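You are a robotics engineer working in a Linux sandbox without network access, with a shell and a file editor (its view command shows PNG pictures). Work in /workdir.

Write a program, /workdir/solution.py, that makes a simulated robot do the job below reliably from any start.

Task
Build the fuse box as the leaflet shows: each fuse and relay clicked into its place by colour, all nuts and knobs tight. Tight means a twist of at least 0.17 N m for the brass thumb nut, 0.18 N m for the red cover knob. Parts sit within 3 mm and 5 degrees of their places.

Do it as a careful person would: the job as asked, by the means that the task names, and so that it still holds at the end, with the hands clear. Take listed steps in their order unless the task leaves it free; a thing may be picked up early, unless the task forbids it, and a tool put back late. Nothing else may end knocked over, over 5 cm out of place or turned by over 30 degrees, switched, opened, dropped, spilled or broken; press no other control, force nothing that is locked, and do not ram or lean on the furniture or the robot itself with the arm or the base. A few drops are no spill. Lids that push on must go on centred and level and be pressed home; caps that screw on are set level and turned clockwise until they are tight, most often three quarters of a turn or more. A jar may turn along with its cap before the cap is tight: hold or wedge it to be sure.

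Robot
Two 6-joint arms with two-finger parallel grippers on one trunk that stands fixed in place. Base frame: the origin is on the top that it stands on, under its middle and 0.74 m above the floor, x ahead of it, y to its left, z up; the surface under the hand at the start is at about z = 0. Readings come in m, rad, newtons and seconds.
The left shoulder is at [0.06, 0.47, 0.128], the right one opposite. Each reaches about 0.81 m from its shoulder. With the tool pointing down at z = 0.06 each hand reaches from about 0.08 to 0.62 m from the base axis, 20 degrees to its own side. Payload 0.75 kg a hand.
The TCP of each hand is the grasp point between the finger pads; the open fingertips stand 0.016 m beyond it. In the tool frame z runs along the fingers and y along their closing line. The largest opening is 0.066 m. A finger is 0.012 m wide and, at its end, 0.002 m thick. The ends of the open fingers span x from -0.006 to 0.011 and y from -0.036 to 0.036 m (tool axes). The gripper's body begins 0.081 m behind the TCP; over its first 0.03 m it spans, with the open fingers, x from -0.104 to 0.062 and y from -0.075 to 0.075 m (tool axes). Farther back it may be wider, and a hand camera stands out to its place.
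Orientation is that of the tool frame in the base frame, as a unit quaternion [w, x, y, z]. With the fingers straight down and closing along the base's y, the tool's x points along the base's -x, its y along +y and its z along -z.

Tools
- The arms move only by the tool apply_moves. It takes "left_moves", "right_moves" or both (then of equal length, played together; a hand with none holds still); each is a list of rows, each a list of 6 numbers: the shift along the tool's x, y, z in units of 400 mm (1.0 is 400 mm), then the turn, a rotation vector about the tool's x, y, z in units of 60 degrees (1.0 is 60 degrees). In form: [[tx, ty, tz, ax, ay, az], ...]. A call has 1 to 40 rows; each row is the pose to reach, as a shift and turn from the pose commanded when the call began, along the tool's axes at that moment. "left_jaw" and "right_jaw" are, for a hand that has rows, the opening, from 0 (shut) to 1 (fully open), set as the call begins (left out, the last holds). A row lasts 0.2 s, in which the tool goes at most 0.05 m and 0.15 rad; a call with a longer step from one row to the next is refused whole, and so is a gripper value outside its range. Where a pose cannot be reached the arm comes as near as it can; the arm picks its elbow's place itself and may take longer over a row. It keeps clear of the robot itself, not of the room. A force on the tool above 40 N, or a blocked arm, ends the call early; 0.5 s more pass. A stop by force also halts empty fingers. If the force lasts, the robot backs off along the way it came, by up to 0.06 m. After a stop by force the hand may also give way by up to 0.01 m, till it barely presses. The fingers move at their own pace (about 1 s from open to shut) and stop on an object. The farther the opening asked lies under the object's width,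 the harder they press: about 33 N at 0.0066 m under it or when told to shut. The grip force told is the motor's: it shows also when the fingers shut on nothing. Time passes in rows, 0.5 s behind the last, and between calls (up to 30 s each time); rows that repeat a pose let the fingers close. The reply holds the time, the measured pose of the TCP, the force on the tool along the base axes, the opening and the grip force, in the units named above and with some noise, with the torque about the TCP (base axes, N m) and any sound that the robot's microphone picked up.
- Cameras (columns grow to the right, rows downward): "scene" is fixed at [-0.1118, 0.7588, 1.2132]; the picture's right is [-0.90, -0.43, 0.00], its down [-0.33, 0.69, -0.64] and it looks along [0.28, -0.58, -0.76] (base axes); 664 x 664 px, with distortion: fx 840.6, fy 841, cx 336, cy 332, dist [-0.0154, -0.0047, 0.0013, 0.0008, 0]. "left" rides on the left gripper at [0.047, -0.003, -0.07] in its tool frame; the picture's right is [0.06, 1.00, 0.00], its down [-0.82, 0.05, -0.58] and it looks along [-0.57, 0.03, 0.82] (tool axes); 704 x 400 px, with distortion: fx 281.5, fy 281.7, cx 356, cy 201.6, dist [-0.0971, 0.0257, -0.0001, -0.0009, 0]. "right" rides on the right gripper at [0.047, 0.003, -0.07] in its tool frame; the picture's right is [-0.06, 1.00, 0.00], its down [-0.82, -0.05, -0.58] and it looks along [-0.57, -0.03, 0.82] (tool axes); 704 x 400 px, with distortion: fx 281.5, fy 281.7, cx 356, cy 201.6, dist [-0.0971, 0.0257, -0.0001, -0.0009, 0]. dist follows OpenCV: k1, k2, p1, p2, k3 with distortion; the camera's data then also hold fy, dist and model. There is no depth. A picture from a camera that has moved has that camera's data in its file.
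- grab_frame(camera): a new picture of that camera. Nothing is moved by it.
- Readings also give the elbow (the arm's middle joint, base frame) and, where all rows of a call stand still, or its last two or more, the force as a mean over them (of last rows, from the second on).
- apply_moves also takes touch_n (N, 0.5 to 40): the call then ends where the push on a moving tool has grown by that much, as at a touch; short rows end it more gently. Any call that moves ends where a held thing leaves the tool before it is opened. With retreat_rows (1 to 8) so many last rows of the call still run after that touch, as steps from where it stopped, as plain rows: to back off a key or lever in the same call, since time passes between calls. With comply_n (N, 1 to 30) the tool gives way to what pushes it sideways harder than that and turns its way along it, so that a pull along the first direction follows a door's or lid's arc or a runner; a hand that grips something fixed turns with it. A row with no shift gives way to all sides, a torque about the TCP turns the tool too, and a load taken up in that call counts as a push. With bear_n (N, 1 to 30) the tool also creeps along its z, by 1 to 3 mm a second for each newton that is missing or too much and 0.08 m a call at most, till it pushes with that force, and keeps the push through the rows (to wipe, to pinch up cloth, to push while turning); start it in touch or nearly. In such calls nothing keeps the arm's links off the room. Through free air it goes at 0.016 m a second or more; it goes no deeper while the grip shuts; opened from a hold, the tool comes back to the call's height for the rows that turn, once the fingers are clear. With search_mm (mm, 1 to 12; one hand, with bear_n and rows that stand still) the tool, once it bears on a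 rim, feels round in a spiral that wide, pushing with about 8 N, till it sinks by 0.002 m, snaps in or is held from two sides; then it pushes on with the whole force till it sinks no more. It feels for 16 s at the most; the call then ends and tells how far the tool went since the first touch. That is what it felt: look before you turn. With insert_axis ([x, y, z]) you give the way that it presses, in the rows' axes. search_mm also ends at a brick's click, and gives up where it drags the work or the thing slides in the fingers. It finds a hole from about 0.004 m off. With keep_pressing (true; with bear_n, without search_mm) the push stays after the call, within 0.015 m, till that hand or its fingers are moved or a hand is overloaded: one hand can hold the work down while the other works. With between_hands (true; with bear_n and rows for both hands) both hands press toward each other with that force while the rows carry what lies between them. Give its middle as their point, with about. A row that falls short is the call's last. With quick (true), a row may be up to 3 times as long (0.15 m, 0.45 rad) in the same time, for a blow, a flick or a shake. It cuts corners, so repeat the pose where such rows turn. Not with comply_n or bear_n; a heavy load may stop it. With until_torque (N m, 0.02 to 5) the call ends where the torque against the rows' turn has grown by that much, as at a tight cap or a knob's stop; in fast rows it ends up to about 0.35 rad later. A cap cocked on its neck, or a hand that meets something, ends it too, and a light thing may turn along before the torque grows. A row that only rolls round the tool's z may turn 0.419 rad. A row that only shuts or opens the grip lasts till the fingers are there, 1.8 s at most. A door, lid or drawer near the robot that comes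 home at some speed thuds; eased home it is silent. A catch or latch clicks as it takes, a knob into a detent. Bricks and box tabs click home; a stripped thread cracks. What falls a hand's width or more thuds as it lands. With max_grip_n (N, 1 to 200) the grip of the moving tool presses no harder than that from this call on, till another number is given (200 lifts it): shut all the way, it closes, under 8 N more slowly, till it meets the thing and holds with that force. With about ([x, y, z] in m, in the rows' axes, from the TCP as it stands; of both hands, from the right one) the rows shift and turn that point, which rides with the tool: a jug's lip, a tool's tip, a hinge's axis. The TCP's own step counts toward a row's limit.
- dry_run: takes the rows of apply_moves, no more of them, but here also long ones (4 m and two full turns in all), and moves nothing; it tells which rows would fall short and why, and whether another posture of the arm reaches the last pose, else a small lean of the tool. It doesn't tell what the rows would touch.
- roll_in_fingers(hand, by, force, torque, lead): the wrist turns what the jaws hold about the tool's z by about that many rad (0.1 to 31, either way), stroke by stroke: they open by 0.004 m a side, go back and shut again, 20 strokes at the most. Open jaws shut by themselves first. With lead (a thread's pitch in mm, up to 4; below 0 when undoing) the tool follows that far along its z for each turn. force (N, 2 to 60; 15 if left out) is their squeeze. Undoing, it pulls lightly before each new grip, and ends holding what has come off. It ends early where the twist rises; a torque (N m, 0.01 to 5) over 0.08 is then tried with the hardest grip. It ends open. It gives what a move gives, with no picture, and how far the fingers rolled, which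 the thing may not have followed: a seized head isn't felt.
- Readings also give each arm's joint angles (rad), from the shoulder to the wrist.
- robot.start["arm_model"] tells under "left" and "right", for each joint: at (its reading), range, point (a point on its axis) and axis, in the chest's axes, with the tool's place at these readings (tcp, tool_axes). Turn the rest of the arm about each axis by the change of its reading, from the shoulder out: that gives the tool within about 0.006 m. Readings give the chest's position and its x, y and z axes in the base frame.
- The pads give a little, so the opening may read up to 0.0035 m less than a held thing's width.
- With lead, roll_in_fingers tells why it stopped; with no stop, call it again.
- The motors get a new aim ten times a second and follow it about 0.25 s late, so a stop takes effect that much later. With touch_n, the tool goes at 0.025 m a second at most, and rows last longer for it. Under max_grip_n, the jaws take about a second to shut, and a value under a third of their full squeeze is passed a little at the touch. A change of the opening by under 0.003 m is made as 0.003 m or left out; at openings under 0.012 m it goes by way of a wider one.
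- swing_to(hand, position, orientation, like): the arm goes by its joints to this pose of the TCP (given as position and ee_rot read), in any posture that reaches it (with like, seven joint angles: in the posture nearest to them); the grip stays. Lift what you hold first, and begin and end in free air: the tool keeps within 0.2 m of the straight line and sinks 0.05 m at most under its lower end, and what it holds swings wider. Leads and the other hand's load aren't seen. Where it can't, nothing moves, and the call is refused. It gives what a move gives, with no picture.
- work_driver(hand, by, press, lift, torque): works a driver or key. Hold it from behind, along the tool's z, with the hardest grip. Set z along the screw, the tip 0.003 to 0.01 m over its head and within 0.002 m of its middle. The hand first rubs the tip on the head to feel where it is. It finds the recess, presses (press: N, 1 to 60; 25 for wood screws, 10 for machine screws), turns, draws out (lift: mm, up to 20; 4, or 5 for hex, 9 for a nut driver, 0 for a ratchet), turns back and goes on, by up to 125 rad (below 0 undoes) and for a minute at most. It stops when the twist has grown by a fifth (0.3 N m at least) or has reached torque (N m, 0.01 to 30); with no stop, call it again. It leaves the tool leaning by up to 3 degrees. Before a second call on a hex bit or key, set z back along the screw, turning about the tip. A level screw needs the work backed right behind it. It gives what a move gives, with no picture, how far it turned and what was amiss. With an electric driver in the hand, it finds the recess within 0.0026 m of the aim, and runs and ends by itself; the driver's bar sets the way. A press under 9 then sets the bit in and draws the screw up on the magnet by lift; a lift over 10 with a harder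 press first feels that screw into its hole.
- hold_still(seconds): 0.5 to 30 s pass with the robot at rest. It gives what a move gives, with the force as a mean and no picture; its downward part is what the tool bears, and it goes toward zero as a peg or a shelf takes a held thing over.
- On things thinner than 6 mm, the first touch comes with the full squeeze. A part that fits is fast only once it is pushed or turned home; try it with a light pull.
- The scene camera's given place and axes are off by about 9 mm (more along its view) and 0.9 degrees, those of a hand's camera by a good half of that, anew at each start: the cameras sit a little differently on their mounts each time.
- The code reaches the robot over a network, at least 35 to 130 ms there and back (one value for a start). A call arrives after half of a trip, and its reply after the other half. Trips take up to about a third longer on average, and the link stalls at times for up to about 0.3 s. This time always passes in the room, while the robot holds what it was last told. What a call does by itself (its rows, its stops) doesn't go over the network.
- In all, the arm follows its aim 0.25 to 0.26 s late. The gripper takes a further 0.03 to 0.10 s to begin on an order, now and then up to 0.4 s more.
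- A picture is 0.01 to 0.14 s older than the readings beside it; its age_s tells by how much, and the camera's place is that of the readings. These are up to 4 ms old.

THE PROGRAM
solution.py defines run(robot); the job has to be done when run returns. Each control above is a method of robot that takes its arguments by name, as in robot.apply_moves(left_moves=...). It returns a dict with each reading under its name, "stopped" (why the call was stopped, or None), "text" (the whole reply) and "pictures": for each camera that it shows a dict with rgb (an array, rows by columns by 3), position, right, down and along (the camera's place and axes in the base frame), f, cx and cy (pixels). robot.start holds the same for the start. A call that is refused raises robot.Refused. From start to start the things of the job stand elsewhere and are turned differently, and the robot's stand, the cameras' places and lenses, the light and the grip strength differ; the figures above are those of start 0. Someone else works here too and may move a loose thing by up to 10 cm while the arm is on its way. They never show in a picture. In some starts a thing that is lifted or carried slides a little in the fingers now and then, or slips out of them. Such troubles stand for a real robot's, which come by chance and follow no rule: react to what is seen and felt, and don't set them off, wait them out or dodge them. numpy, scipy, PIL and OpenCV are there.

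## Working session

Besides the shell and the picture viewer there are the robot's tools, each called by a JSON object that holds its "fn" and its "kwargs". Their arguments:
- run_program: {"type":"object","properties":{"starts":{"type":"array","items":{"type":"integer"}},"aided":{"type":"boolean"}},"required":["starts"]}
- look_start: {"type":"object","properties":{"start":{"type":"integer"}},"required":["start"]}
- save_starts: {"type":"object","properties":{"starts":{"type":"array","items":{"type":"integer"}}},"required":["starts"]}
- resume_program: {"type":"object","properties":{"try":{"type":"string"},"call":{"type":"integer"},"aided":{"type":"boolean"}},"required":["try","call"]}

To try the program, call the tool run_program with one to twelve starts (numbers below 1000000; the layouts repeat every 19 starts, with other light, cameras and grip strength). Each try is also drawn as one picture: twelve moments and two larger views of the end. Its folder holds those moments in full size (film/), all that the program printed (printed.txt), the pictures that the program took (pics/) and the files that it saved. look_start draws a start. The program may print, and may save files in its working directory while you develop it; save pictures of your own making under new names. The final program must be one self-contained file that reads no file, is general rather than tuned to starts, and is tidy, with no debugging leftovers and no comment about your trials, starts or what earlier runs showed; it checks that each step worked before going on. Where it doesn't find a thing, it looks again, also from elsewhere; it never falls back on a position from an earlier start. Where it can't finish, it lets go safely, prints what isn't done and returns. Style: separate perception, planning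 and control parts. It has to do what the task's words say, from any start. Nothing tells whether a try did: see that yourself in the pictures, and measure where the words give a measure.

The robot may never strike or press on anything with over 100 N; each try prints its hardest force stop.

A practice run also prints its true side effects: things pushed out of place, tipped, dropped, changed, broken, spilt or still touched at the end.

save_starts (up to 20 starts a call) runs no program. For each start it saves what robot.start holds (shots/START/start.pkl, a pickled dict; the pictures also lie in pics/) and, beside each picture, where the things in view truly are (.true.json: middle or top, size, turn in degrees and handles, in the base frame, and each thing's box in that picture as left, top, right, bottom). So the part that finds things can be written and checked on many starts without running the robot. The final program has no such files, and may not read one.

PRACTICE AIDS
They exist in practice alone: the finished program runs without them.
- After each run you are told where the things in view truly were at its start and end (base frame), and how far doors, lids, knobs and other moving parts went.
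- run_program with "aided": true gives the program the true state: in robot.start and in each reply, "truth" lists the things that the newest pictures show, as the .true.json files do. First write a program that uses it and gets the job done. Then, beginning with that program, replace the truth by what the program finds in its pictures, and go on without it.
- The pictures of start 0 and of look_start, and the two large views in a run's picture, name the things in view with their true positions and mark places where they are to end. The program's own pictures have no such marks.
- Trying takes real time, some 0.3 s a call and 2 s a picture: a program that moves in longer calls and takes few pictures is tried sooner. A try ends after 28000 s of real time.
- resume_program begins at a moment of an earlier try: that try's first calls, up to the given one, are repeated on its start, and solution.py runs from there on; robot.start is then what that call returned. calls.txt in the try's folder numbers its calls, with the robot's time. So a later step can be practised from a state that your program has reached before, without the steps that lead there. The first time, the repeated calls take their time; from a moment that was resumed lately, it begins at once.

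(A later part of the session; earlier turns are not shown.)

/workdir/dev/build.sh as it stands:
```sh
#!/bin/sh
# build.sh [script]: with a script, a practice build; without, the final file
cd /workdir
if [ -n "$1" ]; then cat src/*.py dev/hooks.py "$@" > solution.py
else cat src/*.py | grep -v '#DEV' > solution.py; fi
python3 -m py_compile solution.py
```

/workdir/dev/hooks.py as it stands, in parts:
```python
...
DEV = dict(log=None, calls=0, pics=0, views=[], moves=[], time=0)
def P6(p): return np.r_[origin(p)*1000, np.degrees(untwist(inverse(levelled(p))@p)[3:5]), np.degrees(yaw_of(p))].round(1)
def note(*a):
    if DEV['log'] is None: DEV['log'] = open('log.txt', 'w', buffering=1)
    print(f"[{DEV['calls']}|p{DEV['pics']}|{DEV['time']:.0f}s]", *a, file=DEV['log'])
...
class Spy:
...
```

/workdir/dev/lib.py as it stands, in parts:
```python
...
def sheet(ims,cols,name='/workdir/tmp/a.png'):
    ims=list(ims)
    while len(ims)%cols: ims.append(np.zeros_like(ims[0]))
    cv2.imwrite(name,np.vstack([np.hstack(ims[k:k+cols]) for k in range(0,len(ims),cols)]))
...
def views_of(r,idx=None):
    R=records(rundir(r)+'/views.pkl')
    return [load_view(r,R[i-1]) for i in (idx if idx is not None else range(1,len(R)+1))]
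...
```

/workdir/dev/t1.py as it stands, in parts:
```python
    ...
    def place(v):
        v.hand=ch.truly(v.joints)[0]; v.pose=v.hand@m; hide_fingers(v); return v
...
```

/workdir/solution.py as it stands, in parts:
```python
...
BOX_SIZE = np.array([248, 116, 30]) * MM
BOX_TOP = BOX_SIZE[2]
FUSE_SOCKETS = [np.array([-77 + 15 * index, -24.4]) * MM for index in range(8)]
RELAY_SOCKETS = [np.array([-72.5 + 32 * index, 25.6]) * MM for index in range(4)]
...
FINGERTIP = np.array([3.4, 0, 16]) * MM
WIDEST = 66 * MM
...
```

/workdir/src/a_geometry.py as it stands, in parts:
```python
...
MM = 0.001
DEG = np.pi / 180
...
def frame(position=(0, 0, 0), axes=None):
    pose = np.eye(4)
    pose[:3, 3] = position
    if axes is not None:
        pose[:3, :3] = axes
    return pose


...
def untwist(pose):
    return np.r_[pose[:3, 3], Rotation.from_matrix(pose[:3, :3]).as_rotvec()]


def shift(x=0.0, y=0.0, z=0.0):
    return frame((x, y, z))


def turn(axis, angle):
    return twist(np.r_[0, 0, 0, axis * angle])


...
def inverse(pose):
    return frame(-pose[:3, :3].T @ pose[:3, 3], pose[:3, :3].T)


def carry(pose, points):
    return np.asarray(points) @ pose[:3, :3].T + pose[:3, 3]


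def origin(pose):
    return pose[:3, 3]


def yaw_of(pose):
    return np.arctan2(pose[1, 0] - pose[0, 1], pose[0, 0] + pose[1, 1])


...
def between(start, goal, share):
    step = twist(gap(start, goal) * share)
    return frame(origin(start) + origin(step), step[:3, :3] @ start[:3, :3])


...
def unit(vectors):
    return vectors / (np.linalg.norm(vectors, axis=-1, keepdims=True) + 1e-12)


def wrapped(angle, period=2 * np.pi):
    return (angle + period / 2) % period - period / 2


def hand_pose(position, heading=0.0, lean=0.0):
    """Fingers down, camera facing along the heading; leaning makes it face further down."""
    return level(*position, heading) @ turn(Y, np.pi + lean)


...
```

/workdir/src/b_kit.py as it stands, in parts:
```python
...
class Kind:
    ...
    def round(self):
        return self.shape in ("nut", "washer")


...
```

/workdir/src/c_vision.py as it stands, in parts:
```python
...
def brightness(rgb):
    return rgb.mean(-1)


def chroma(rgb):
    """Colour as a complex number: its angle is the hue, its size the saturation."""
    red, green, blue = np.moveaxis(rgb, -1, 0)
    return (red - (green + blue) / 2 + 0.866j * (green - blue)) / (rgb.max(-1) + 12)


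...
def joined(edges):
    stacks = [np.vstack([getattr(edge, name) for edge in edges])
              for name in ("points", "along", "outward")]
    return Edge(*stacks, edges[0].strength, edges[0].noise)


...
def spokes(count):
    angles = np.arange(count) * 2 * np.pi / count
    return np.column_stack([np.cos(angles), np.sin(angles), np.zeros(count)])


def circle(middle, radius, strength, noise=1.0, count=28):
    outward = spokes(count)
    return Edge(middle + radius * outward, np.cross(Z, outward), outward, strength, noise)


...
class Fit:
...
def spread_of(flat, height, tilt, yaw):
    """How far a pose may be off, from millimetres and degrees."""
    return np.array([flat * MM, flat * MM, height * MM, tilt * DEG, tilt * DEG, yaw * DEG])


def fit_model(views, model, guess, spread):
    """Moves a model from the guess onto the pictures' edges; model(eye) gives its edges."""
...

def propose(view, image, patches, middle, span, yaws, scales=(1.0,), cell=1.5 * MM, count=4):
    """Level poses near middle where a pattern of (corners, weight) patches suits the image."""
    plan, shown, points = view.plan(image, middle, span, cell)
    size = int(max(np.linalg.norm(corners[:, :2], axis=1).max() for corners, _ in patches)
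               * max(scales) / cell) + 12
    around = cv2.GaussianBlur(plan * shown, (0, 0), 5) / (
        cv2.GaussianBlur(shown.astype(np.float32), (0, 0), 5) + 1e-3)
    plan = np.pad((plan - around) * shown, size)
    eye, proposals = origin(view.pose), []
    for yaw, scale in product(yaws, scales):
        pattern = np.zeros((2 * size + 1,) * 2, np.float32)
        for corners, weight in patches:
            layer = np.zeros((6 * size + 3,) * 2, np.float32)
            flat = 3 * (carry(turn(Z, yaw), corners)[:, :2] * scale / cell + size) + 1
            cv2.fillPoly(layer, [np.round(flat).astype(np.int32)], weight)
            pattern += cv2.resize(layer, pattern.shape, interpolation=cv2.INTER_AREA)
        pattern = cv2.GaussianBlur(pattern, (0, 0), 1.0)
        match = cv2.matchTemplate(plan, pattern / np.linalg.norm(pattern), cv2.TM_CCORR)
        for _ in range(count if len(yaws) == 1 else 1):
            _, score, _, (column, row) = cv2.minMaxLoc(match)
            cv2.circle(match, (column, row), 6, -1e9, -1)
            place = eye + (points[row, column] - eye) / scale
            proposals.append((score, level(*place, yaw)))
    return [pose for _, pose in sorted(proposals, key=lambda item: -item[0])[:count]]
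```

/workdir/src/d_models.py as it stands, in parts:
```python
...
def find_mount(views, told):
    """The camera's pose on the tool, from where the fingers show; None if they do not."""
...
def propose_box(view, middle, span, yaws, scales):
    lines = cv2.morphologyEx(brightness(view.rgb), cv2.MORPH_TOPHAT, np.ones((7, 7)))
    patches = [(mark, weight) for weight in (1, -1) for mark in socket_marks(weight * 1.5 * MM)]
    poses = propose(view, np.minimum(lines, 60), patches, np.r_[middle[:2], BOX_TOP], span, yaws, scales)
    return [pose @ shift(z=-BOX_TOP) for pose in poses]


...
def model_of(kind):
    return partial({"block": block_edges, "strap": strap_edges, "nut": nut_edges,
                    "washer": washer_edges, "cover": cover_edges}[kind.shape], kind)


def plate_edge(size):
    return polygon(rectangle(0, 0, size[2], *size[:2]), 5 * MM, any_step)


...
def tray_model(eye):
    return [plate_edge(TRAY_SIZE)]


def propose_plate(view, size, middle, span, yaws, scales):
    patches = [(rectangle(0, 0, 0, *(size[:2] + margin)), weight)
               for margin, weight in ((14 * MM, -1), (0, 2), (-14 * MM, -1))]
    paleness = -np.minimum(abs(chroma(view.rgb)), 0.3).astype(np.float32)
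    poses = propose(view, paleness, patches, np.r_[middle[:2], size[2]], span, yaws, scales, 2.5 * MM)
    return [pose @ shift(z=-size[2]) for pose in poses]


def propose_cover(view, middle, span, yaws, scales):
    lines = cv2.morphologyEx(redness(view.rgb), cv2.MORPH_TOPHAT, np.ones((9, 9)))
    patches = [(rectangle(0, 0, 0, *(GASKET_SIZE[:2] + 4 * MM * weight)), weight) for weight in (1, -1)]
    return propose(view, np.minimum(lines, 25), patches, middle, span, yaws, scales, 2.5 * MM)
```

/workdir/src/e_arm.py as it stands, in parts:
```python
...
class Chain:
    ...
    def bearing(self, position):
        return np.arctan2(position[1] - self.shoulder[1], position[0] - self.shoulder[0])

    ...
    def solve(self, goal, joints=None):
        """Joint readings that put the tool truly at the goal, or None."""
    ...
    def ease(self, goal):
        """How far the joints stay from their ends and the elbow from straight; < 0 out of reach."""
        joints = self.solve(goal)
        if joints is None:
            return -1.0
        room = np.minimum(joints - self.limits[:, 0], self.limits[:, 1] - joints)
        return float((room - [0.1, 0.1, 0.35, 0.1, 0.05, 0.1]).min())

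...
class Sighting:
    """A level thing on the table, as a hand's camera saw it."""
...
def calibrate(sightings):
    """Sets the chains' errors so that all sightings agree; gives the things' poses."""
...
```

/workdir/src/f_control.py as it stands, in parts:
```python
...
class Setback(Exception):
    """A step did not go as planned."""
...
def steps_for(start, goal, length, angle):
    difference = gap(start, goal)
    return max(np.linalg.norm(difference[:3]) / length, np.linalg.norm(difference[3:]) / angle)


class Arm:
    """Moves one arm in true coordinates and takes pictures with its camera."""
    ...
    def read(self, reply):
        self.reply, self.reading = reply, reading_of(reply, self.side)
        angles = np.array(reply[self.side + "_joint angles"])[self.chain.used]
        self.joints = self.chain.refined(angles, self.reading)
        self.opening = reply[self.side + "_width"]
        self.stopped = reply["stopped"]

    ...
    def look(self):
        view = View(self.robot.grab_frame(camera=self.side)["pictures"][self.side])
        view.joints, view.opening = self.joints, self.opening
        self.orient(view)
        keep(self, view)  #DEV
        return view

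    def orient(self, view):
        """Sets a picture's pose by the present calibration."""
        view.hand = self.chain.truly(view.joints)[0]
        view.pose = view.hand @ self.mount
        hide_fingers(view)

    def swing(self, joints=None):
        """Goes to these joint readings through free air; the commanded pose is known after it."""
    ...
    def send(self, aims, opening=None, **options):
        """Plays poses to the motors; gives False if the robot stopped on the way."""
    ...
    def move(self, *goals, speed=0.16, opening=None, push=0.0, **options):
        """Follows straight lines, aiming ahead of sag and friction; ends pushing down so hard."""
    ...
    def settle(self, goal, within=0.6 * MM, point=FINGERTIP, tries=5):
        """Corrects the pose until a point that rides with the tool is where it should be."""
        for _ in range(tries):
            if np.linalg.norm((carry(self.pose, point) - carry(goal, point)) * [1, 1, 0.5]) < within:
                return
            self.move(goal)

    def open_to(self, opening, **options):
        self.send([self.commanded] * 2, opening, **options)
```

View /workdir/tmp/a.png

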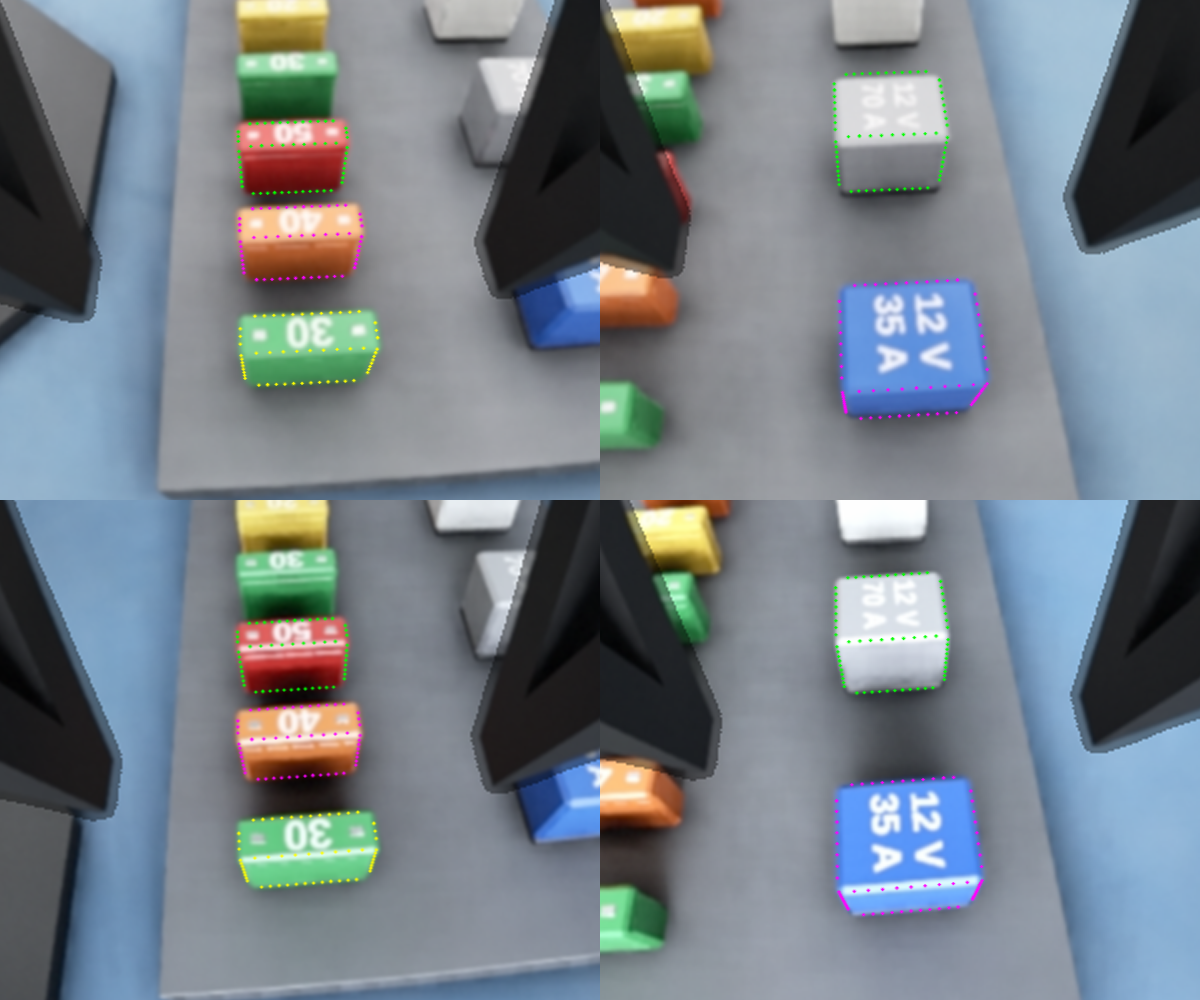

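```bash
cd /workdir; cat > src/g_planning.py <<'E'
# ======================================================================================
# Planning
# ======================================================================================


@dataclass(eq=False)
class Part:
    kind: Kind
    pose: np.ndarray  # where it was last known to be
    seat: np.ndarray = None  # its place in the box's frame, once it is there


@dataclass
class Solid:
    """A box or an upright cylinder that stands on its frame."""
    pose: np.ndarray
    size: np.ndarray
    round: bool = False

    def distance(self, points):
        local = abs(carry(inverse(self.pose), points) - self.size * Z / 2)
        if self.round:
            local[:, 0], local[:, 1] = np.hypot(local[:, 0], local[:, 1]), 0
        beyond = local - self.size / 2
        return np.linalg.norm(np.maximum(beyond, 0), axis=1) + np.minimum(beyond.max(1), 0)

    def points(self):
        if self.round:
            local = np.vstack([spokes(12) * self.size / 2 + Z * z for z in (0, self.size[2])])
        else:
            steps = [np.linspace(-side / 2, side / 2, int(side / 0.015) + 2) for side in self.size]
            local = np.array(list(product(*steps))) + self.size * Z / 2
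        return carry(self.pose, local)


def solids_of(kind, pose):
    if kind is COVER:
        return [Solid(pose, np.r_[kind.size[:2], LID_HEIGHT]), Solid(pose @ shift(z=LID_HEIGHT), HANDLE_SIZE)]
    solids = [Solid(pose, kind.size, kind.round)]
    if kind is MAIN_FUSE:
        solids.append(Solid(pose @ shift(z=STRAP_FOOT), STRAP_SIZE))
    if kind.shape == "block":
        solids.append(Solid(pose @ shift(z=-BLADES), np.r_[kind.size[:2] - 7 * MM, BLADES]))
    return solids


FIXTURES = {
    "box": [Solid(shift(), BOX_SIZE), Solid(shift(*mm(-20, 92)), mm(46, 68, 34)),
            *(Solid(shift(*stud), np.r_[mm(8, 8), STUD_TOP], True) for stud in STUDS),
            *(Solid(shift(*post), np.r_[mm(10, 10), POST_TOP], True) for post in POSTS)],
    "rack": [Solid(shift(), RACK_SIZE)],
    "tray": [Solid(shift(), TRAY_SIZE), *(Solid(shift(*peg[:2]), PEG_SIZE, True) for peg in PEGS)]}
TRUNK = [Solid(shift(), mm(110, 110, 80), True), Solid(shift(), mm(60, 60, 900), True)]


@dataclass
class Bench:
    """What is known of the work place."""
    fixtures: dict = field(default_factory=dict)
    parts: list = field(default_factory=list)

    @property
    def box(self):
        return self.fixtures["box"]

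    def pose_of(self, part):
        return part.pose if part.seat is None else self.box @ part.seat

    def loose(self, kind):
        return [part for part in self.parts if part.kind is kind and part.seat is None]

    def solids(self, without=None):
        fixed = [Solid(pose @ solid.pose, solid.size, solid.round)
                 for name, pose in self.fixtures.items() for solid in FIXTURES[name]]
        return TRUNK + fixed + [solid for part in self.parts if part is not without
                                for solid in solids_of(part.kind, self.pose_of(part))]


def clearance(points, solids):
    return min(float(solid.distance(points).min()) for solid in solids)


def gripper_points(opening):
    """Points on the gripper's outside, in the tool's frame."""
    fingers = [(x, side * (opening / MM / 2 + y), 16 - rise)
               for rise in (0, 6, 14, 24, 36, 50, 70) for side in (-1, 1)
               for x in np.linspace(-5 - 0.3 * rise, 10 + 0.17 * rise, 3 + rise // 14)
               for y in (0, 2 + 0.43 * rise)]
    body = product(np.linspace(-104, 62, 9), np.linspace(-75, 75, 8), [-81])
    camera = product((40, 55, 70), (-22, 0, 22), [-60])
    return mm(*fingers, *body, *camera)


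def route(start, goal, load, solids, margin=10 * MM):
    """Waypoints up, across and down that keep the points riding with the tool clear."""
    shares = np.linspace(0, 1, int(steps_for(start, goal, 0.015, 0.15)) + 2)
    passed = [between(start, goal, share) for share in shares]
    sweep = np.vstack([carry(pose, load) - pose[2, 3] * Z for pose in passed])
    low = [solid for solid in solids if solid.size[2] < 0.2]
    height = max(min(start[2, 3], goal[2, 3]), margin - sweep[:, 2].min())
    sweep = sweep[sweep[:, 2] + height < 0.12]
    while len(sweep) and height < 0.2 and clearance(sweep + height * Z, low) < margin:
        height += 8 * MM
    return [shift(z=max(0, height - pose[2, 3])) @ pose for pose in (start, goal)] + [goal]


def viewpoint(arm, point, heading, distance, lean=0.0):
    """A pose within reach from which the camera sees the point between the fingertips."""
    sight = origin(arm.mount) + unit(FINGERTIP - origin(arm.mount)) * distance
    outwards = wrapped(arm.chain.bearing(point) - heading)
    for share, raised in ((0, 0), (0, 10), (0, 20), (0.5, 20), (1, 20), (1, 35), (1, 50)):
        hand = hand_pose((0, 0, 0), heading + share * outwards, lean - raised * DEG)
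        hand = frame(point - carry(hand, sight)) @ hand
        if arm.chain.ease(hand) > 0:
            return hand
    raise Setback("it is too far away to be seen")


def grip_on(kind, pose, heading, lean=0.0, depth=None):
    """The hand's pose with its fingertips on a part that stands upright."""
    hand = hand_pose((0, 0, 0), heading, lean)
    tips = carry(pose, (kind.height - (depth or kind.grip_depth)) * Z)
    return frame(tips - carry(hand, FINGERTIP)) @ hand


E
cat > src/h_survey.py <<'E'
# ======================================================================================
# The job: looking round
# ======================================================================================

FULL_TURN = np.arange(0, 360, 3) * DEG
HALF_TURN = FULL_TURN[:60]
LANDMARKS = {"box": box_model, "rack": rack_model, "tray": tray_model, "cover": model_of(COVER)}


def find_landmark(view, name, scales=(1.0,)):
    """The best fit of a large thing anywhere below the camera."""
    middle, span = carry(view.hand, -0.04 * X) * [1, 1, 0], 0.24
    if name == "box":
        guesses = propose_box(view, middle, span, FULL_TURN, scales)
    elif name == "cover":
        guesses = propose_cover(view, middle, span, HALF_TURN, scales)
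    else:
        size = RACK_SIZE if name == "rack" else TRAY_SIZE
        guesses = [guess @ turn(Z, angle) for angle in (0, np.pi)
                   for guess in propose_plate(view, size, middle, span, HALF_TURN, scales)]
    return best_fit([view], LANDMARKS[name], guesses, spread_of(3, 6, 2.5, 2))


def is_sure(fit):
    return fit.share > 0.7 and fit.matched > 85


class Lookout:
    """Finds the things of the job with the hands' cameras and keeps the arms calibrated."""

    def __init__(self, bench, hands):
        self.bench, self.hands, self.sightings, self.places = bench, hands, [], {}

    def find_camera(self, arm):
        views, home = [], self.hands.home(arm)
        for index in range(9):
            arm.move(shift(z=-0.05) @ home @ turn(Z, (index - 1) * 0.2), opening=WIDEST / (1 + index % 2))
            views.append(arm.look())
            mount = find_mount(views, arm.mount) if len(views) > 2 else None
            if mount is not None:
                note(arm.side, 'mount', untwist(inverse(arm.mount) @ mount) * 1000, origin(mount) * 1000)  #DEV
                arm.mount = mount
                return
        raise Setback(f"the {arm.side} camera does not show its fingers")

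    def view_of(self, arm, point, heading, distance, lean=0.0):
        self.hands.travel(arm, viewpoint(arm, point, heading, distance, lean))
        return arm.look()

    def record(self, arm, view, name, fit):
        self.sightings.append(
            Sighting(arm.chain, view.joints, name, inverse(view.hand) @ fit.pose, fit.covariance))
        self.places = calibrate(self.sightings)
        self.bench.fixtures.update({name: self.places[name] for name in FIXTURES if name in self.places})
        note('sight', arm.side, name, P6(fit.pose), round(fit.matched), round(fit.share, 2), 'chi', calibrate.last.std().round(2))  #DEV

    def seek(self, arm, name, distances):
        """Looks over the arm's half of the table until the thing is seen."""
        side = np.sign(arm.chain.shoulder[1])
        for x, y in product((0.27, 0.37, 0.17), distances):
            self.hands.travel(arm, viewpoint(arm, np.array([x, side * y, 0]), -side * np.pi / 2, 0.29, 0.35))
            view = arm.look()
            fit = find_landmark(view, name, (0.92, 0.96, 1, 1.04, 1.08))
            if is_sure(fit):
                return self.record(arm, view, name, fit)
            note('not seen', name, P6(fit.pose), round(fit.matched), round(fit.share, 2))  #DEV
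        raise Setback(f"the {name} was not found")

    def circle_round(self, arm, name, stances):
        """Views a large thing from several sides, which also calibrates the arm."""
        views, side = [], np.sign(arm.chain.shoulder[1])
        for heading, lean, distance in stances:
            view = self.view_of(arm, origin(self.places[name]), -side * heading * DEG, distance, lean * DEG)
            fit = fit_model([view], LANDMARKS[name], self.places[name], spread_of(4, 4, 1.5, 1.5))
            if not is_sure(fit):
                fit = find_landmark(view, name, (0.96, 1, 1.04))
            if is_sure(fit):
                self.record(arm, view, name, fit)
            else: note('missed', name, P6(fit.pose), round(fit.matched), round(fit.share, 2))  #DEV
            views.append(view)
        for view in views:
            arm.orient(view)
        return views

    def survey_right(self):
        arm = self.hands.right
        self.find_camera(arm)
        self.seek(arm, "box", (0.13, 0.25, 0.02))
        self.circle_round(arm, "box", ((170, 10, 0.24), (90, 0, 0.22), (20, 25, 0.24), (-40, 0, 0.24)))
        self.seek(arm, "rack", (0.42, 0.3, 0.55))
        views = self.circle_round(arm, "rack", ((0, 20, 0.26), (-60, 10, 0.22), (90, 0, 0.2)))
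        rack = self.bench.fixtures["rack"]
        for slots, kinds in ((FUSE_SLOTS, [FUSES[colour] for colour in FUSE_ORDER]),
                             (RELAY_SLOTS, [RELAYS[colour] for colour in RELAY_ORDER])):
            poses = [rack @ frame(slot) for slot in slots]
            self.bench.parts += map(Part, sort_by_colour(views, poses, kinds), poses)
        note([p.kind.name for p in self.bench.parts])  #DEV


E
python3 - <<'E'
p='src/c_vision.py'; s=open(p).read()
s=s.replace('''def propose(view, image''','''def best_fit(views, model, guesses, spread):
    return max((fit_model(views, model, guess, spread) for guess in guesses),
               key=lambda fit: fit.matched * fit.share, default=Fit(np.eye(4)))


def propose(view, image''')
open(p,'w').write(s)
p='src/d_models.py'; s=open(p).read()
s=s.replace('''    return [plate_edge(TRAY_SIZE)]
''','''    pins = [circle(np.r_[peg[:2], PEG_SIZE[2]], 2.4 * MM, any_step, 2, 12) for peg in PEGS]
    return [plate_edge(TRAY_SIZE), joined(pins)]
''')
s+='''def sort_by_colour(views, poses, kinds):
    """Which of the kinds of block stands at each of the poses."""
    top = np.array(list(product((-0.25, 0.25), (-0.4, -0.25, 0.25, 0.4), [1]))) * kinds[0].size
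    colours = np.array([np.median(np.vstack([view.colours(pose, top) for view in views]), 0)
                        for pose in poses])
    lightness = brightness(colours) / brightness(colours).max()

    def mismatch(kind):
        if kind.hue is None:
            return abs(chroma(colours)) + abs(lightness - (1 if kind is RELAYS["white"] else 0.8))
        return abs(chroma(colours) - 0.5 * np.exp(1j * kind.hue * DEG))

    costs = np.nan_to_num([mismatch(kind) for kind in kinds]).T ** 2
    return [kinds[index] for index in linear_sum_assignment(costs)[1]]


'''
open(p,'w').write(s)
E
cat > src/g_zhands.py <<'E'
# ======================================================================================
# The job: handling
# ======================================================================================


class Hands:
    """The two arms, of which one at a time works in the middle, and the part that it holds."""

    def __init__(self, robot, bench):
        self.left, self.right = Arm(robot, "left"), Arm(robot, "right")
        self.bench, self.working = bench, None
        self.part = self.hold = None  # the held part and its pose in the tool's frame

    def home(self, arm):
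        return hand_pose(arm.chain.shoulder * [1, 1.25, 0] + [0.27, 0, 0.2], 0, 0.35)

    def begin(self):
        for arm in sorted((self.left, self.right), key=lambda arm: abs(arm.reading[1, 3])):
            arm.swing(arm.chain.solve(shift(z=0.03) @ self.home(arm)))

    def travel(self, arm, goal):
        """Takes a hand to the goal above everything on the way; an empty one opens fully."""
        if self.working not in (None, arm):
            self.travel(self.working, self.home(self.working))
        self.working = arm
        load = [gripper_points(arm.opening if self.part else WIDEST)]
        if self.part:
            load += [solid.points() for solid in solids_of(self.part.kind, self.hold)]
        way = route(arm.pose, goal, np.vstack(load), self.bench.solids(self.part))
        arm.move(*way, opening=None if self.part else WIDEST)


E
cat > exp/e2.py <<'E'
def run(robot):
    robot = Spy(robot); bench = Bench(); H = Hands(robot, bench); Lk = Lookout(bench, H); H.begin(); Lk.survey_right(); a = H.right
    def st(tag, target):
        note(tag, 'part', P6(inverse(target) @ a.pose @ H.hold), 'F', a.reply['right_contact_force'], 'w', a.opening, a.reply['right_grip_force'])
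    todo = [(RELAYS[c], s) for c, s in zip(RELAY_ORDER, RELAY_SOCKETS)][:3] + [(FUSES[c], s) for c, s in zip(FUSE_ORDER, FUSE_SOCKETS)][:4]
    for n, (kind, sock) in enumerate(todo):
        part = bench.loose(kind)[0]; heading = yaw_of(part.pose) + np.pi
        v = Lk.view_of(a, carry(part.pose, kind.height * Z), heading, 0.13)
        f = fit_model([v], model_of(kind), part.pose, spread_of(1, 0.3, 0.2, 0.5)); note(kind.name, P6(inverse(part.pose) @ f.pose), round(f.matched), round(f.share, 2))
        part.pose = f.pose; g = grip_on(kind, part.pose, heading)
        a.move(shift(z=0.02) @ g, opening=kind.size[1] + 0.012); a.move(g, speed=0.05); a.settle(g, 1 * MM); a.open_to(0)
        H.part = part; H.hold = inverse(a.pose) @ part.pose; H.hold[1, 3] = 0; st('gripped', part.pose)
        a.move(shift(z=0.02) @ a.pose, speed=0.04); st('lifted', part.pose)
        top = bench.box @ shift(*sock, BOX_TOP)
        H.travel(a, shift(z=0.03) @ top @ inverse(H.hold)); v = a.look()
        f = fit_model([v], model_of(kind), v.hand @ H.hold, spread_of(1, 0.5, 1, 0.5)); note('in hand', P6(inverse(v.hand @ H.hold) @ f.pose), round(f.matched), round(f.share, 2))
        H.hold = inverse(v.hand) @ f.pose
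        f = fit_model([v], box_model, bench.box, spread_of(1.5, 0.7, 0.2, 0.5)); note('box', P6(inverse(bench.box) @ f.pose), round(f.matched), round(f.share, 2))
        top = f.pose @ shift(*sock, BOX_TOP); at = lambda z: shift(z=z) @ top @ inverse(H.hold)
        a.move(at(0.013), speed=0.05); st('over', top); a.settle(at(0.013), 0.6 * MM, origin(H.hold)); st('settled', top)
        for z in (0.005, 0.001, -0.004):
            a.move(at(z), speed=0.03); st(f'down {z}', top)
        a.look()
        if n % 2 == 0:
            for push in (5, 10, 15, 20, 25, 30):
                z = (inverse(top) @ a.pose @ H.hold)[2, 3]
                ok = a.move(at(z - 0.001), push=push); st(f'push {push}', top)
                if not ok or 'click' in a.reply['text']: break
            a.move(a.pose); st('relaxed', top); a.look(); a.open_to(kind.size[1] + 0.01)
            a.move(shift(z=0.03) @ a.pose, speed=0.08)
        else:
            a.send([a.commanded] * 3, bear_n=28, search_mm=3); st('search', top); a.look()
            a.open_to(kind.size[1] + 0.01); st('opened', top)
            a.commanded = a.reading; a.move(shift(z=0.03) @ a.pose, speed=0.08); st('up', top); a.swing()
        H.part = None
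        v = Lk.view_of(a, carry(top, 0.02 * Z), yaw_of(top) + np.pi, 0.14)
    Lk.view_of(a, carry(bench.box, [-0.05, 0, 0.04]), yaw_of(top) + np.pi / 2, 0.17, -0.3)
E
dev/build.sh exp/e2.py
```

```text
(no output)
```

{"fn": "run_program", "kwargs": {"starts": [7,2], "aided": true}}

```text
start 7: the program ran to its end; ended at 479 s after 233 calls; force stops 15, the hardest at 62 N; side effects: none; picture: runs/007_start7/film.png
truly, at the start (base frame, m): fuse box body middle [0.27, -0.063, 0.039], turned -90.0 degrees; main fuse middle [0.375, 0.171, 0.014], turned -87.0 degrees; flat washer middle [0.358, 0.215, 0.016], turned -90.0 degrees; flat washer middle [0.402, 0.215, 0.016], turned -90.0 degrees; clear cover middle [0.245, 0.252, 0.026], turned -86.0 degrees; red blade fuse middle [0.225, -0.392, 0.022], turned -90.0 degrees; yellow blade fuse middle [0.225, -0.252, 0.022], turned -90.0 degrees; green blade fuse middle [0.225, -0.448, 0.022], turned -90.0 degrees; orange blade fuse middle [0.225, -0.308, 0.022], turned -90.0 degrees; yellow blade fuse middle [0.225, -0.336, 0.022], turned -90.0 degrees; red blade fuse middle [0.225, -0.28, 0.022], turned -90.0 degrees; orange blade fuse middle [0.225, -0.42, 0.022], turned -90.0 degrees; green blade fuse middle [0.225, -0.364, 0.022], turned -90.0 degrees; grey power relay middle [0.295, -0.379, 0.024], turned -90.0 degrees; blue power relay middle [0.295, -0.263, 0.024], turned -90.0 degrees; blue power relay middle [0.295, -0.437, 0.024], turned -90.0 degrees
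truly, at the end (base frame, m): fuse box body middle [0.263, 0.047, 0.039], turned -90.0 degrees; main fuse middle [0.375, 0.171, 0.014], turned -87.0 degrees; flat washer middle [0.358, 0.215, 0.016], turned -90.0 degrees; flat washer middle [0.402, 0.215, 0.016], turned -90.0 degrees; clear cover middle [0.248, 0.309, 0.026], turned -89.0 degrees; red blade fuse middle [0.226, -0.392, 0.022], turned -91.0 degrees; yellow blade fuse middle [0.226, -0.264, 0.023], turned -90.0 degrees; green blade fuse middle [0.225, -0.448, 0.022], turned -90.0 degrees; orange blade fuse middle [0.213, -0.033, 0.046], turned -87.0 degrees; yellow blade fuse middle [0.226, -0.335, 0.022], turned -91.0 degrees; red blade fuse middle [0.225, -0.283, 0.022], turned -90.0 degrees; orange blade fuse middle [0.225, -0.42, 0.022], turned -90.0 degrees; green blade fuse middle [0.206, 0.017, 0.035], turned 4.0 degrees; grey power relay middle [0.256, 0.119, 0.032], turned -90.0 degrees; blue power relay middle [0.255, 0.087, 0.035], turned -90.0 degrees; blue power relay middle [0.295, -0.437, 0.024], turned -90.0 degrees

start 2: the program ran to its end; ended at 440 s after 213 calls; force stops 8, the hardest at 68 N; side effects: none; picture: runs/007_start2/film.png
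truly, at the start (base frame, m): fuse box body middle [0.182, -0.123, 0.039], turned -77.0 degrees; main fuse middle [0.384, 0.112, 0.014], turned -80.0 degrees; flat washer middle [0.356, 0.153, 0.012], turned -78.0 degrees; flat washer middle [0.404, 0.184, 0.007], turned -92.0 degrees; clear cover middle [0.127, 0.221, 0.026], turned -73.0 degrees; red blade fuse middle [0.225, -0.442, 0.022], turned -90.0 degrees; yellow blade fuse middle [0.225, -0.302, 0.022], turned -90.0 degrees; green blade fuse middle [0.225, -0.498, 0.022], turned -90.0 degrees; orange blade fuse middle [0.225, -0.358, 0.022], turned -90.0 degrees; yellow blade fuse middle [0.225, -0.386, 0.022], turned -90.0 degrees; red blade fuse middle [0.225, -0.33, 0.022], turned -90.0 degrees; orange blade fuse middle [0.225, -0.47, 0.022], turned -90.0 degrees; green blade fuse middle [0.225, -0.414, 0.022], turned -90.0 degrees; grey power relay middle [0.295, -0.429, 0.024], turned -90.0 degrees; blue power relay middle [0.295, -0.313, 0.024], turned -90.0 degrees; blue power relay middle [0.295, -0.487, 0.024], turned -90.0 degrees
truly, at the end (base frame, m): fuse box body middle [0.337, -0.194, 0.046], turned -49.0 degrees; main fuse middle [0.384, 0.112, 0.014], turned -80.0 degrees; flat washer middle [0.356, 0.153, 0.012], turned -78.0 degrees; flat washer middle [0.404, 0.184, 0.007], turned -92.0 degrees; clear cover middle [0.127, 0.221, 0.026], turned -73.0 degrees; red blade fuse middle [0.225, -0.442, 0.022], turned -90.0 degrees; yellow blade fuse middle [0.108, -0.053, 0.005], turned -78.0 degrees; green blade fuse middle [0.225, -0.498, 0.022], turned -90.0 degrees; orange blade fuse middle [0.132, -0.143, 0.008], turned 91.0 degrees; yellow blade fuse middle [0.225, -0.386,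 0.022], turned -90.0 degrees; red blade fuse middle [0.225, -0.33, 0.022], turned -90.0 degrees; orange blade fuse middle [0.225, -0.47, 0.022], turned -90.0 degrees; green blade fuse middle [0.121, -0.116, 0.005], turned 80.0 degrees; grey power relay middle [0.283, -0.145, 0.035], turned -49.0 degrees; blue power relay middle [0.304, -0.168, 0.041], turned -49.0 degrees; blue power relay middle [0.295, -0.487, 0.024], turned -90.0 degrees
```

```bash
cd /workdir; cut -c1-220 runs/007_start7/log.txt | head -75; cut -c1-220 runs/007_start2/log.txt | sed -n 11,50p
```

```text
[8|p3|11s] right mount [-0.09  1.79 -0.9  -3.03 -3.43  9.96] [ 46.43   1.08 -72.6 ]
[10|p4|17s] sight right box [233.5 -64.8   1.8  -0.4  -0.  -87.8] 252 0.92 chi 0.04
[12|p5|24s] sight right box [238.8 -63.6  -0.1   0.3  -0.  -87.8] 245 0.97 chi 0.13
[14|p6|29s] sight right box [236.5 -63.5   0.1   0.2  -0.1 -89.1] 254 0.97 chi 0.26
[16|p7|33s] sight right box [235.8 -63.6  -0.1  -0.1   0.1 -89.3] 237 0.99 chi 0.3
[18|p8|37s] sight right box [236.1 -62.7   0.2  -0.1   0.  -89.4] 248 0.99 chi 0.48
[20|p9|44s] sight right rack [ 259.9 -350.9   -1.1    0.    -0.2  -89.7] 324 0.89 chi 0.52
[22|p10|51s] sight right rack [ 259.9 -350.8   -0.5   -0.2   -0.1  -89.6] 273 0.91 chi 0.57
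[24|p11|55s] sight right rack [ 259.9 -350.2   -0.3   -0.5   -0.   -89.5] 241 0.85 chi 0.67
[26|p12|62s] sight right rack [ 260.2 -349.9    0.1    0.1   -0.   -89.6] 235 0.84 chi 0.69
[26|p12|62s] ['yellow fuse', 'red fuse', 'orange fuse', 'yellow fuse', 'green fuse', 'red fuse', 'orange fuse', 'green fuse', 'blue relay', 'white relay', 'grey relay', 'blue relay']
[28|p13|65s] grey relay [-0.1  0.2 -0.   0.   0.   0. ] 52 0.78
[31|p13|71s] gripped part [ 0.   0.1  0.  -0.  -0.   0. ] F [0.5, -0.1, 0.0] w 0.027 23.7
[32|p13|73s] lifted part [ 0.3  0.5 19.1  0.1 -0.   0. ] F [1.9, 0.8, -2.6] w 0.027 23.8
[34|p14|78s] in hand [ 0.4 -0.3 -0.   0.3  0.5 -0. ] 31 0.66
[34|p14|78s] box [ 0.   0.5 -0.6 -0.  -0.1  0. ] 103 0.88
[35|p14|80s] over part [ 0.6 -1.4 12.4 -0.1 -0.2 -0. ] F [-1.8, -6.6, -2.4] w 0.027 23.9
[40|p14|89s] settled part [-0.1  0.8 14.7  0.2 -0.   0.1] F [-3.7, -7.8, -2.3] w 0.027 23.9
[41|p14|91s] down 0.005 part [-0.7 -0.2  6.1  0.   0.2  0.1] F [3.8, 9.6, -0.4] w 0.027 24.1
[42|p14|93s] down 0.001 part [-0.8 -0.1  4.6  0.1  0.2  0.1] F [2.3, 6.5, 4.3] w 0.027 23.9
[43|p14|95s] down -0.004 part [-0.6  0.3  1.9  0.3  0.4  0.2] F [-0.7, -3.1, 1.5] w 0.027 23.9
[45|p15|98s] push 5 part [-0.6  0.3  1.9  0.   0.3  0.2] F [-0.7, -1.7, 8.4] w 0.027 23.3
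[46|p15|100s] push 10 part [-0.4  0.   1.8  0.1  0.2  0.3] F [-2.0, -3.1, 11.9] w 0.027 24.2
[47|p15|103s] push 15 part [-0.5  0.1  1.7  0.2  0.1  0.2] F [-2.6, -4.8, 15.4] w 0.027 24.2
[48|p15|106s] push 20 part [-0.5 -0.1  1.7  0.1  0.2  0.3] F [-2.8, -6.8, 20.9] w 0.027 23.8
[49|p15|108s] push 25 part [-0.1 -0.2 -2.3 -0.2 -0.   0.2] F [1.3, 3.1, 22.2] w 0.027 23.8
[50|p15|111s]    < apply_moves None {'heard': 'snap'}
[50|p15|111s] push 30 part [ 0.8 -0.3 -4.8  0.1 -0.1  0.2] F [1.7, 3.7, 32.7] w 0.027 23.6
[51|p15|113s] relaxed part [ 0.7 -0.1 -4.6  0.1 -0.   0.2] F [0.7, 0.2, 0.6] w 0.027 23.8
[58|p18|122s] blue relay [-0.3  0.6 -0.   0.   0.   0.1] 59 0.88
[61|p18|128s] gripped part [0.  0.6 0.  0.  0.  0. ] F [-2.0, -0.3, -0.6] w 0.027 24.0
[62|p18|130s] lifted part [-1.3  1.4 19.4  0.1  0.1 -0. ] F [3.1, 3.8, -0.9] w 0.027 23.7
[64|p19|134s] in hand [-0.6  0.  -0.1  0.   0.4 -0. ] 33 0.73
[64|p19|134s] box [ 0.1  0.5 -0.4 -0.  -0.   0.1] 118 0.78
[65|p19|136s] over part [ 2.4 -0.8 12.8  0.  -0.2  0. ] F [-1.4, -3.5, -2.0] w 0.027 24.1
[68|p19|142s] settled part [ 0.2 -0.1 13.5  0.  -0.   0. ] F [-1.9, -3.0, -1.4] w 0.027 24.0
[69|p19|144s] down 0.005 part [0.1 0.  6.8 0.  0.2 0. ] F [-3.9, -6.3, -0.9] w 0.027 23.9
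[70|p19|146s] down 0.001 part [-0.3  0.3  3.1  0.2  0.3  0.1] F [1.4, 3.1, 3.4] w 0.027 23.8
[71|p19|148s] down -0.004 part [-0.3  0.7  0.4  0.2  0.4  0. ] F [-4.5, -8.5, -0.3] w 0.027 23.8
[73|p20|165s]    < apply_moves None {'the right tool went since the first touch': [-0.003, -0.0037, -0.0028]}
[73|p20|165s] search part [ 2.9 -1.8 -2.4  1.6  1.8 -0.6] F [4.8, -0.7, 6.4] w 0.027 23.9
[75|p21|167s] opened part [ 2.4 -1.5 -2.8  1.7  2.  -0.6] F [1.9, 4.8, -0.1] w 0.0382 0.0
[76|p21|169s] up part [ -0.9 -20.4  23.1   0.7   1.   -0.2] F [0.3, 0.8, -3.2] w 0.0382 0.0
[81|p23|176s] blue relay [-2.5 -0.   0.1  0.  -0.   0. ] 11 0.16
[85|p23|184s] gripped part [-0.   0.6  0.   0.   0.   0. ] F [0.8, 1.3, -1.1] w 0.0 19.1
[86|p23|186s] lifted part [-1.1  0.8 19.4 -0.  -0.1 -0. ] F [4.0, 4.4, -1.4] w 0.0 19.1
[88|p24|190s] in hand [-1.3  0.5  0.1  0.  -0.   0. ] 13 0.35
[88|p24|190s] box [ 3.6 -2.8 -0.1 -0.1  0.   0.4] 131 1.0
[89|p24|192s] over part [ 0.5 -0.7 12.7  0.  -0.1  0.1] F [0.8, 2.7, 0.5] w 0.0 19.3
[90|p24|194s] settled part [ 0.2  0.1 13.4  0.2 -0.   0.1] F [0.2, -0.3, -0.4] w 0.0 18.4
[91|p24|196s] down 0.005 part [ 0.5  0.7  5.3 -0.  -0.1  0.1] F [0.1, 0.2, -0.5] w 0.0 18.5
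[92|p24|198s] down 0.001 part [ 1.6 -0.4  0.8 -0.1 -0.1  0.1] F [-2.5, -5.6, -1.7] w 0.0 18.6
[93|p24|200s] down -0.004 part [ 0.9 -0.4 -3.1 -0.   0.1 -0. ] F [-1.0, -1.2, -0.1] w 0.0 18.8
[95|p25|202s] push 5 part [ 2.1 -0.4 -7.7 -0.1 -0.6  0.1] F [1.0, 0.4, 2.4] w 0.0 19.0
[96|p25|205s] push 10 part [  4.4  -2.9 -17.5  -0.5  -1.    0.2] F [-1.9, -2.0, 1.4] w 0.0 19.0
[97|p25|208s] push 15 part [ -0.9  -0.9 -19.2  -0.    0.    0. ] F [-0.9, -0.5, 17.3] w 0.0 19.3
[98|p25|210s] push 20 part [ -1.1  -0.9 -19.2   0.1   0.3   0.1] F [-1.3, -0.8, 19.7] w 0.0 19.4
[99|p25|213s] push 25 part [ -0.9  -0.8 -19.4   0.   -0.1   0.1] F [2.7, 4.3, 29.2] w 0.0 18.6
[100|p25|216s] push 30 part [ -0.8  -0.6 -19.3   0.2   0.1   0.1] F [-1.8, -1.6, 31.5] w 0.0 19.0
[101|p25|217s] relaxed part [ -1.9  -0.2 -18.5   0.2   0.1   0.1] F [-2.0, -5.8, 0.2] w 0.0 19.3
[108|p28|232s] red fuse [-0. -0.  0. -0. -0. -0.] 0 0.0
[109|p28|233s]    < apply_moves stopped in row 3 (right hand): the force on the tool passed its limit at 60 N (the readings are from after the stop); the commanded pose is now the measured one {}
[110|p28|234s]    < apply_moves stopped in row 4 (right hand): the force on the tool passed its limit at 47 N (the readings are from after the stop); the commanded pose is now the measured one {}
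[111|p28|236s]    < apply_moves stopped in row 3 (right hand): the force on the tool passed its limit at 53 N (the readings are from after the stop); the commanded pose is now the measured one {}
[112|p28|237s]    < apply_moves stopped in row 3 (right hand): the force on the tool passed its limit at 49 N (the readings are from after the stop); the commanded pose is now the measured one {}
[113|p28|238s]    < apply_moves stopped in row 3 (right hand): the force on the tool passed its limit at 55 N (the readings are from after the stop); the commanded pose is now the measured one {}
[114|p28|239s]    < apply_moves stopped in row 3 (right hand): the force on the tool passed its limit at 47 N (the readings are from after the stop); the commanded pose is now the measured one {}
[115|p28|240s]    < apply_moves stopped in row 3 (right hand): the force on the tool passed its limit at 50 N (the readings are from after the stop); the commanded pose is now the measured one {}
[116|p28|242s] gripped part [-0.3 13.7  0.9 -0.  -0.   0. ] F [0.3, 1.6, 2.5] w 0.0 13.7
[117|p28|244s] lifted part [-1.9 16.7 23.5  0.3  0.4  0.1] F [3.2, 3.2, -0.9] w 0.0 13.5
[119|p29|248s] in hand [ 0.  0.  0. -0.  0.  0.] 0 0.0
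[119|p29|248s] box [ 0.  0.  0. -0. -0.  0.] 0 0.0
[120|p29|251s] over part [-1.2  1.4 19.3  0.4  0.5  0. ] F [-0.8, -3.2, -0.8] w 0.0 14.1
[125|p29|260s] settled part [-0.7  1.4 17.7  0.4  0.3  0.1] F [-0.9, -4.9, -2.3] w 0.0 13.5
[126|p29|262s] down 0.005 part [-0.7  1.5 11.3  0.5  0.6  0.1] F [-1.6, -4.1, -2.8] w 0.0 13.8
[26|p12|59s] ['yellow fuse', 'red fuse', 'orange fuse', 'yellow fuse', 'green fuse', 'red fuse', 'orange fuse', 'green fuse', 'blue relay', 'white relay', 'grey relay', 'blue relay']
[28|p13|62s] grey relay [-0.4  0.2  0.1  0.   0.   0. ] 54 0.81
[31|p13|67s] gripped part [0.  0.1 0.  0.  0.  0. ] F [-0.4, -0.2, -0.2] w 0.027 30.0
[32|p13|70s] lifted part [-0.   0.4 20.  -0.2 -0.1  0. ] F [2.8, 1.4, -1.0] w 0.027 30.1
[34|p14|74s] in hand [-0.1  0.1  0.1 -0.   0.7 -0.2] 40 0.83
[34|p14|74s] box [-0.1  0.2  0.4  0.1  0.   0. ] 100 0.86
[35|p14|76s] over part [ 1.7  0.  13.3 -0.1 -0.2 -0.1] F [-1.4, -5.9, -1.8] w 0.027 29.7
[40|p14|86s] settled part [ 1.   0.2 12.4 -0.1 -0.1 -0.1] F [-0.2, -0.7, -1.3] w 0.027 30.1
[41|p14|88s] down 0.005 part [ 0.1  0.8  4.7  0.1  0.  -0.1] F [0.0, -1.3, -0.9] w 0.027 29.6
[42|p14|89s] down 0.001 part [-0.6  0.7  2.7  0.3  0.3  0.1] F [-1.4, -2.7, -2.3] w 0.027 30.2
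[43|p14|91s] down -0.004 part [-0.7  1.   0.3  0.2  0.4  0.2] F [-1.4, -7.7, 1.1] w 0.027 29.7
[45|p15|94s] push 5 part [-0.7  0.9 -0.   0.2  0.3  0.3] F [-0.4, -1.7, 6.4] w 0.027 29.9
[46|p15|97s] push 10 part [-0.8  0.6 -0.9 -0.   0.2  0.1] F [0.4, -0.6, 12.0] w 0.027 30.1
[47|p15|99s] push 15 part [-0.7  0.7 -1.4  0.1  0.1  0.3] F [0.3, 1.6, 19.2] w 0.027 30.4
[48|p15|102s] push 20 part [-0.7  0.7 -1.4  0.1  0.1  0.3] F [0.3, -0.5, 22.8] w 0.027 30.5
[49|p15|104s] push 25 part [-0.7  0.6 -1.6  0.1  0.1  0.3] F [-0.3, -1.9, 25.7] w 0.027 29.9
[50|p15|107s]    < apply_moves None {'heard': 'snap'}
[50|p15|107s] push 30 part [-0.6 -0.1 -6.5 -0.3 -0.1  0.1] F [1.8, 7.6, 26.9] w 0.027 30.2
[51|p15|109s] relaxed part [-0.4 -0.1 -6.4 -0.2 -0.2  0.3] F [0.1, -0.3, -0.6] w 0.027 30.0
[58|p18|119s] blue relay [ 0.   0.3 -0.   0.   0.   0.1] 55 0.82
[61|p18|124s] gripped part [ 0.  -0.7  0.   0.   0.   0. ] F [-0.1, 0.3, 0.3] w 0.027 29.7
[62|p18|126s] lifted part [-0.2 -0.6 18.6 -0.2 -0.1 -0.1] F [4.7, 3.5, -1.5] w 0.027 29.8
[64|p19|130s] in hand [-0.1  0.2  0.2  0.1  0.3 -0. ] 37 0.79
[64|p19|130s] box [-0.2  0.2  0.2  0.1  0.  -0. ] 126 0.85
[65|p19|132s] over part [-1.3  0.8 13.9  0.2  0.1  0.1] F [1.6, 4.1, -0.5] w 0.027 29.8
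[66|p19|134s] settled part [-0.1  0.1 12.3  0.2  0.1 -0. ] F [-0.2, -0.1, -0.8] w 0.027 29.8
[67|p19|136s] down 0.005 part [ 0.4  0.1  5.7  0.1 -0.1 -0. ] F [-0.6, -3.5, -2.6] w 0.027 29.4
[68|p19|138s] down 0.001 part [-0.6  0.6  2.6  0.2  0.1 -0.1] F [0.9, 2.0, 3.5] w 0.027 30.3
[69|p19|140s] down -0.004 part [-0.3  1.  -0.1  0.2  0.4  0. ] F [-0.9, -5.9, 1.5] w 0.027 30.0
[71|p20|157s]    < apply_moves None {'the right tool went since the first touch': [-0.0002, 0.0003, -0.0011]}
[71|p20|157s] search part [-0.5  0.6 -1.6 -0.1  0.1  0.4] F [-3.8, 1.9, 10.7] w 0.027 30.5
[73|p21|158s] opened part [ 1.7  5.4 -3.1  0.2  0.4 -0.9] F [-0.1, 1.8, 1.5] w 0.038 0.1
[74|p21|160s] up part [ 0.7  7.3 29.4  0.6  0.9  0.1] F [0.9, 4.9, -0.7] w 0.038 0.1
[79|p23|167s] blue relay [-2.4  0.   0.1 -0.  -0.  -0. ] 9 0.14
[82|p23|173s] gripped part [-0.   0.4  0.   0.   0.   0. ] F [-0.4, 0.1, 0.3] w 0.0 23.2
[83|p23|176s] lifted part [ 0.1  0.3 19.2 -0.1 -0.1  0. ] F [0.3, -0.1, -2.1] w 0.0 23.6
[85|p24|179s] in hand [ 3.5  1.1 -0.2 -0.4  0.2  0.1] 18 0.39
[85|p24|179s] box [-0.   0.3  0.1  0.1 -0.1  0. ] 130 0.97
[86|p24|181s] over part [-0.1  0.4 12.6 -0.   0.1 -0.2] F [0.8, -0.5, -0.1] w 0.0 23.7
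[86|p24|181s] settled part [-0.1  0.4 12.6 -0.   0.1 -0.2] F [0.8, -0.5, -0.1] w 0.0 23.7
```

```bash
cd /workdir/dev; cat > v.py <<'E'
from lib import *
# v.py run cols scale crop idx...
r,cols,sc,cr=sys.argv[1],int(sys.argv[2]),float(sys.argv[3]),int(sys.argv[4]); ims=[]
for v in views_of(r,[int(i) for i in sys.argv[5:]]):
    im=v.raw[::-1,::-1,::-1][:,cr:704-cr].copy(); im=cv2.resize(im,None,fx=sc,fy=sc,interpolation=cv2.INTER_CUBIC if sc>1 else cv2.INTER_AREA)
    cv2.putText(im,f'p{v.index}',(4,14),0,0.5,(0,255,255),1); ims.append(im)
sheet(ims,cols)
E
python3 v.py 007_start7 3 1 120 14 15 17 21 22 26 27 28 29
```

```text
(no output)
```

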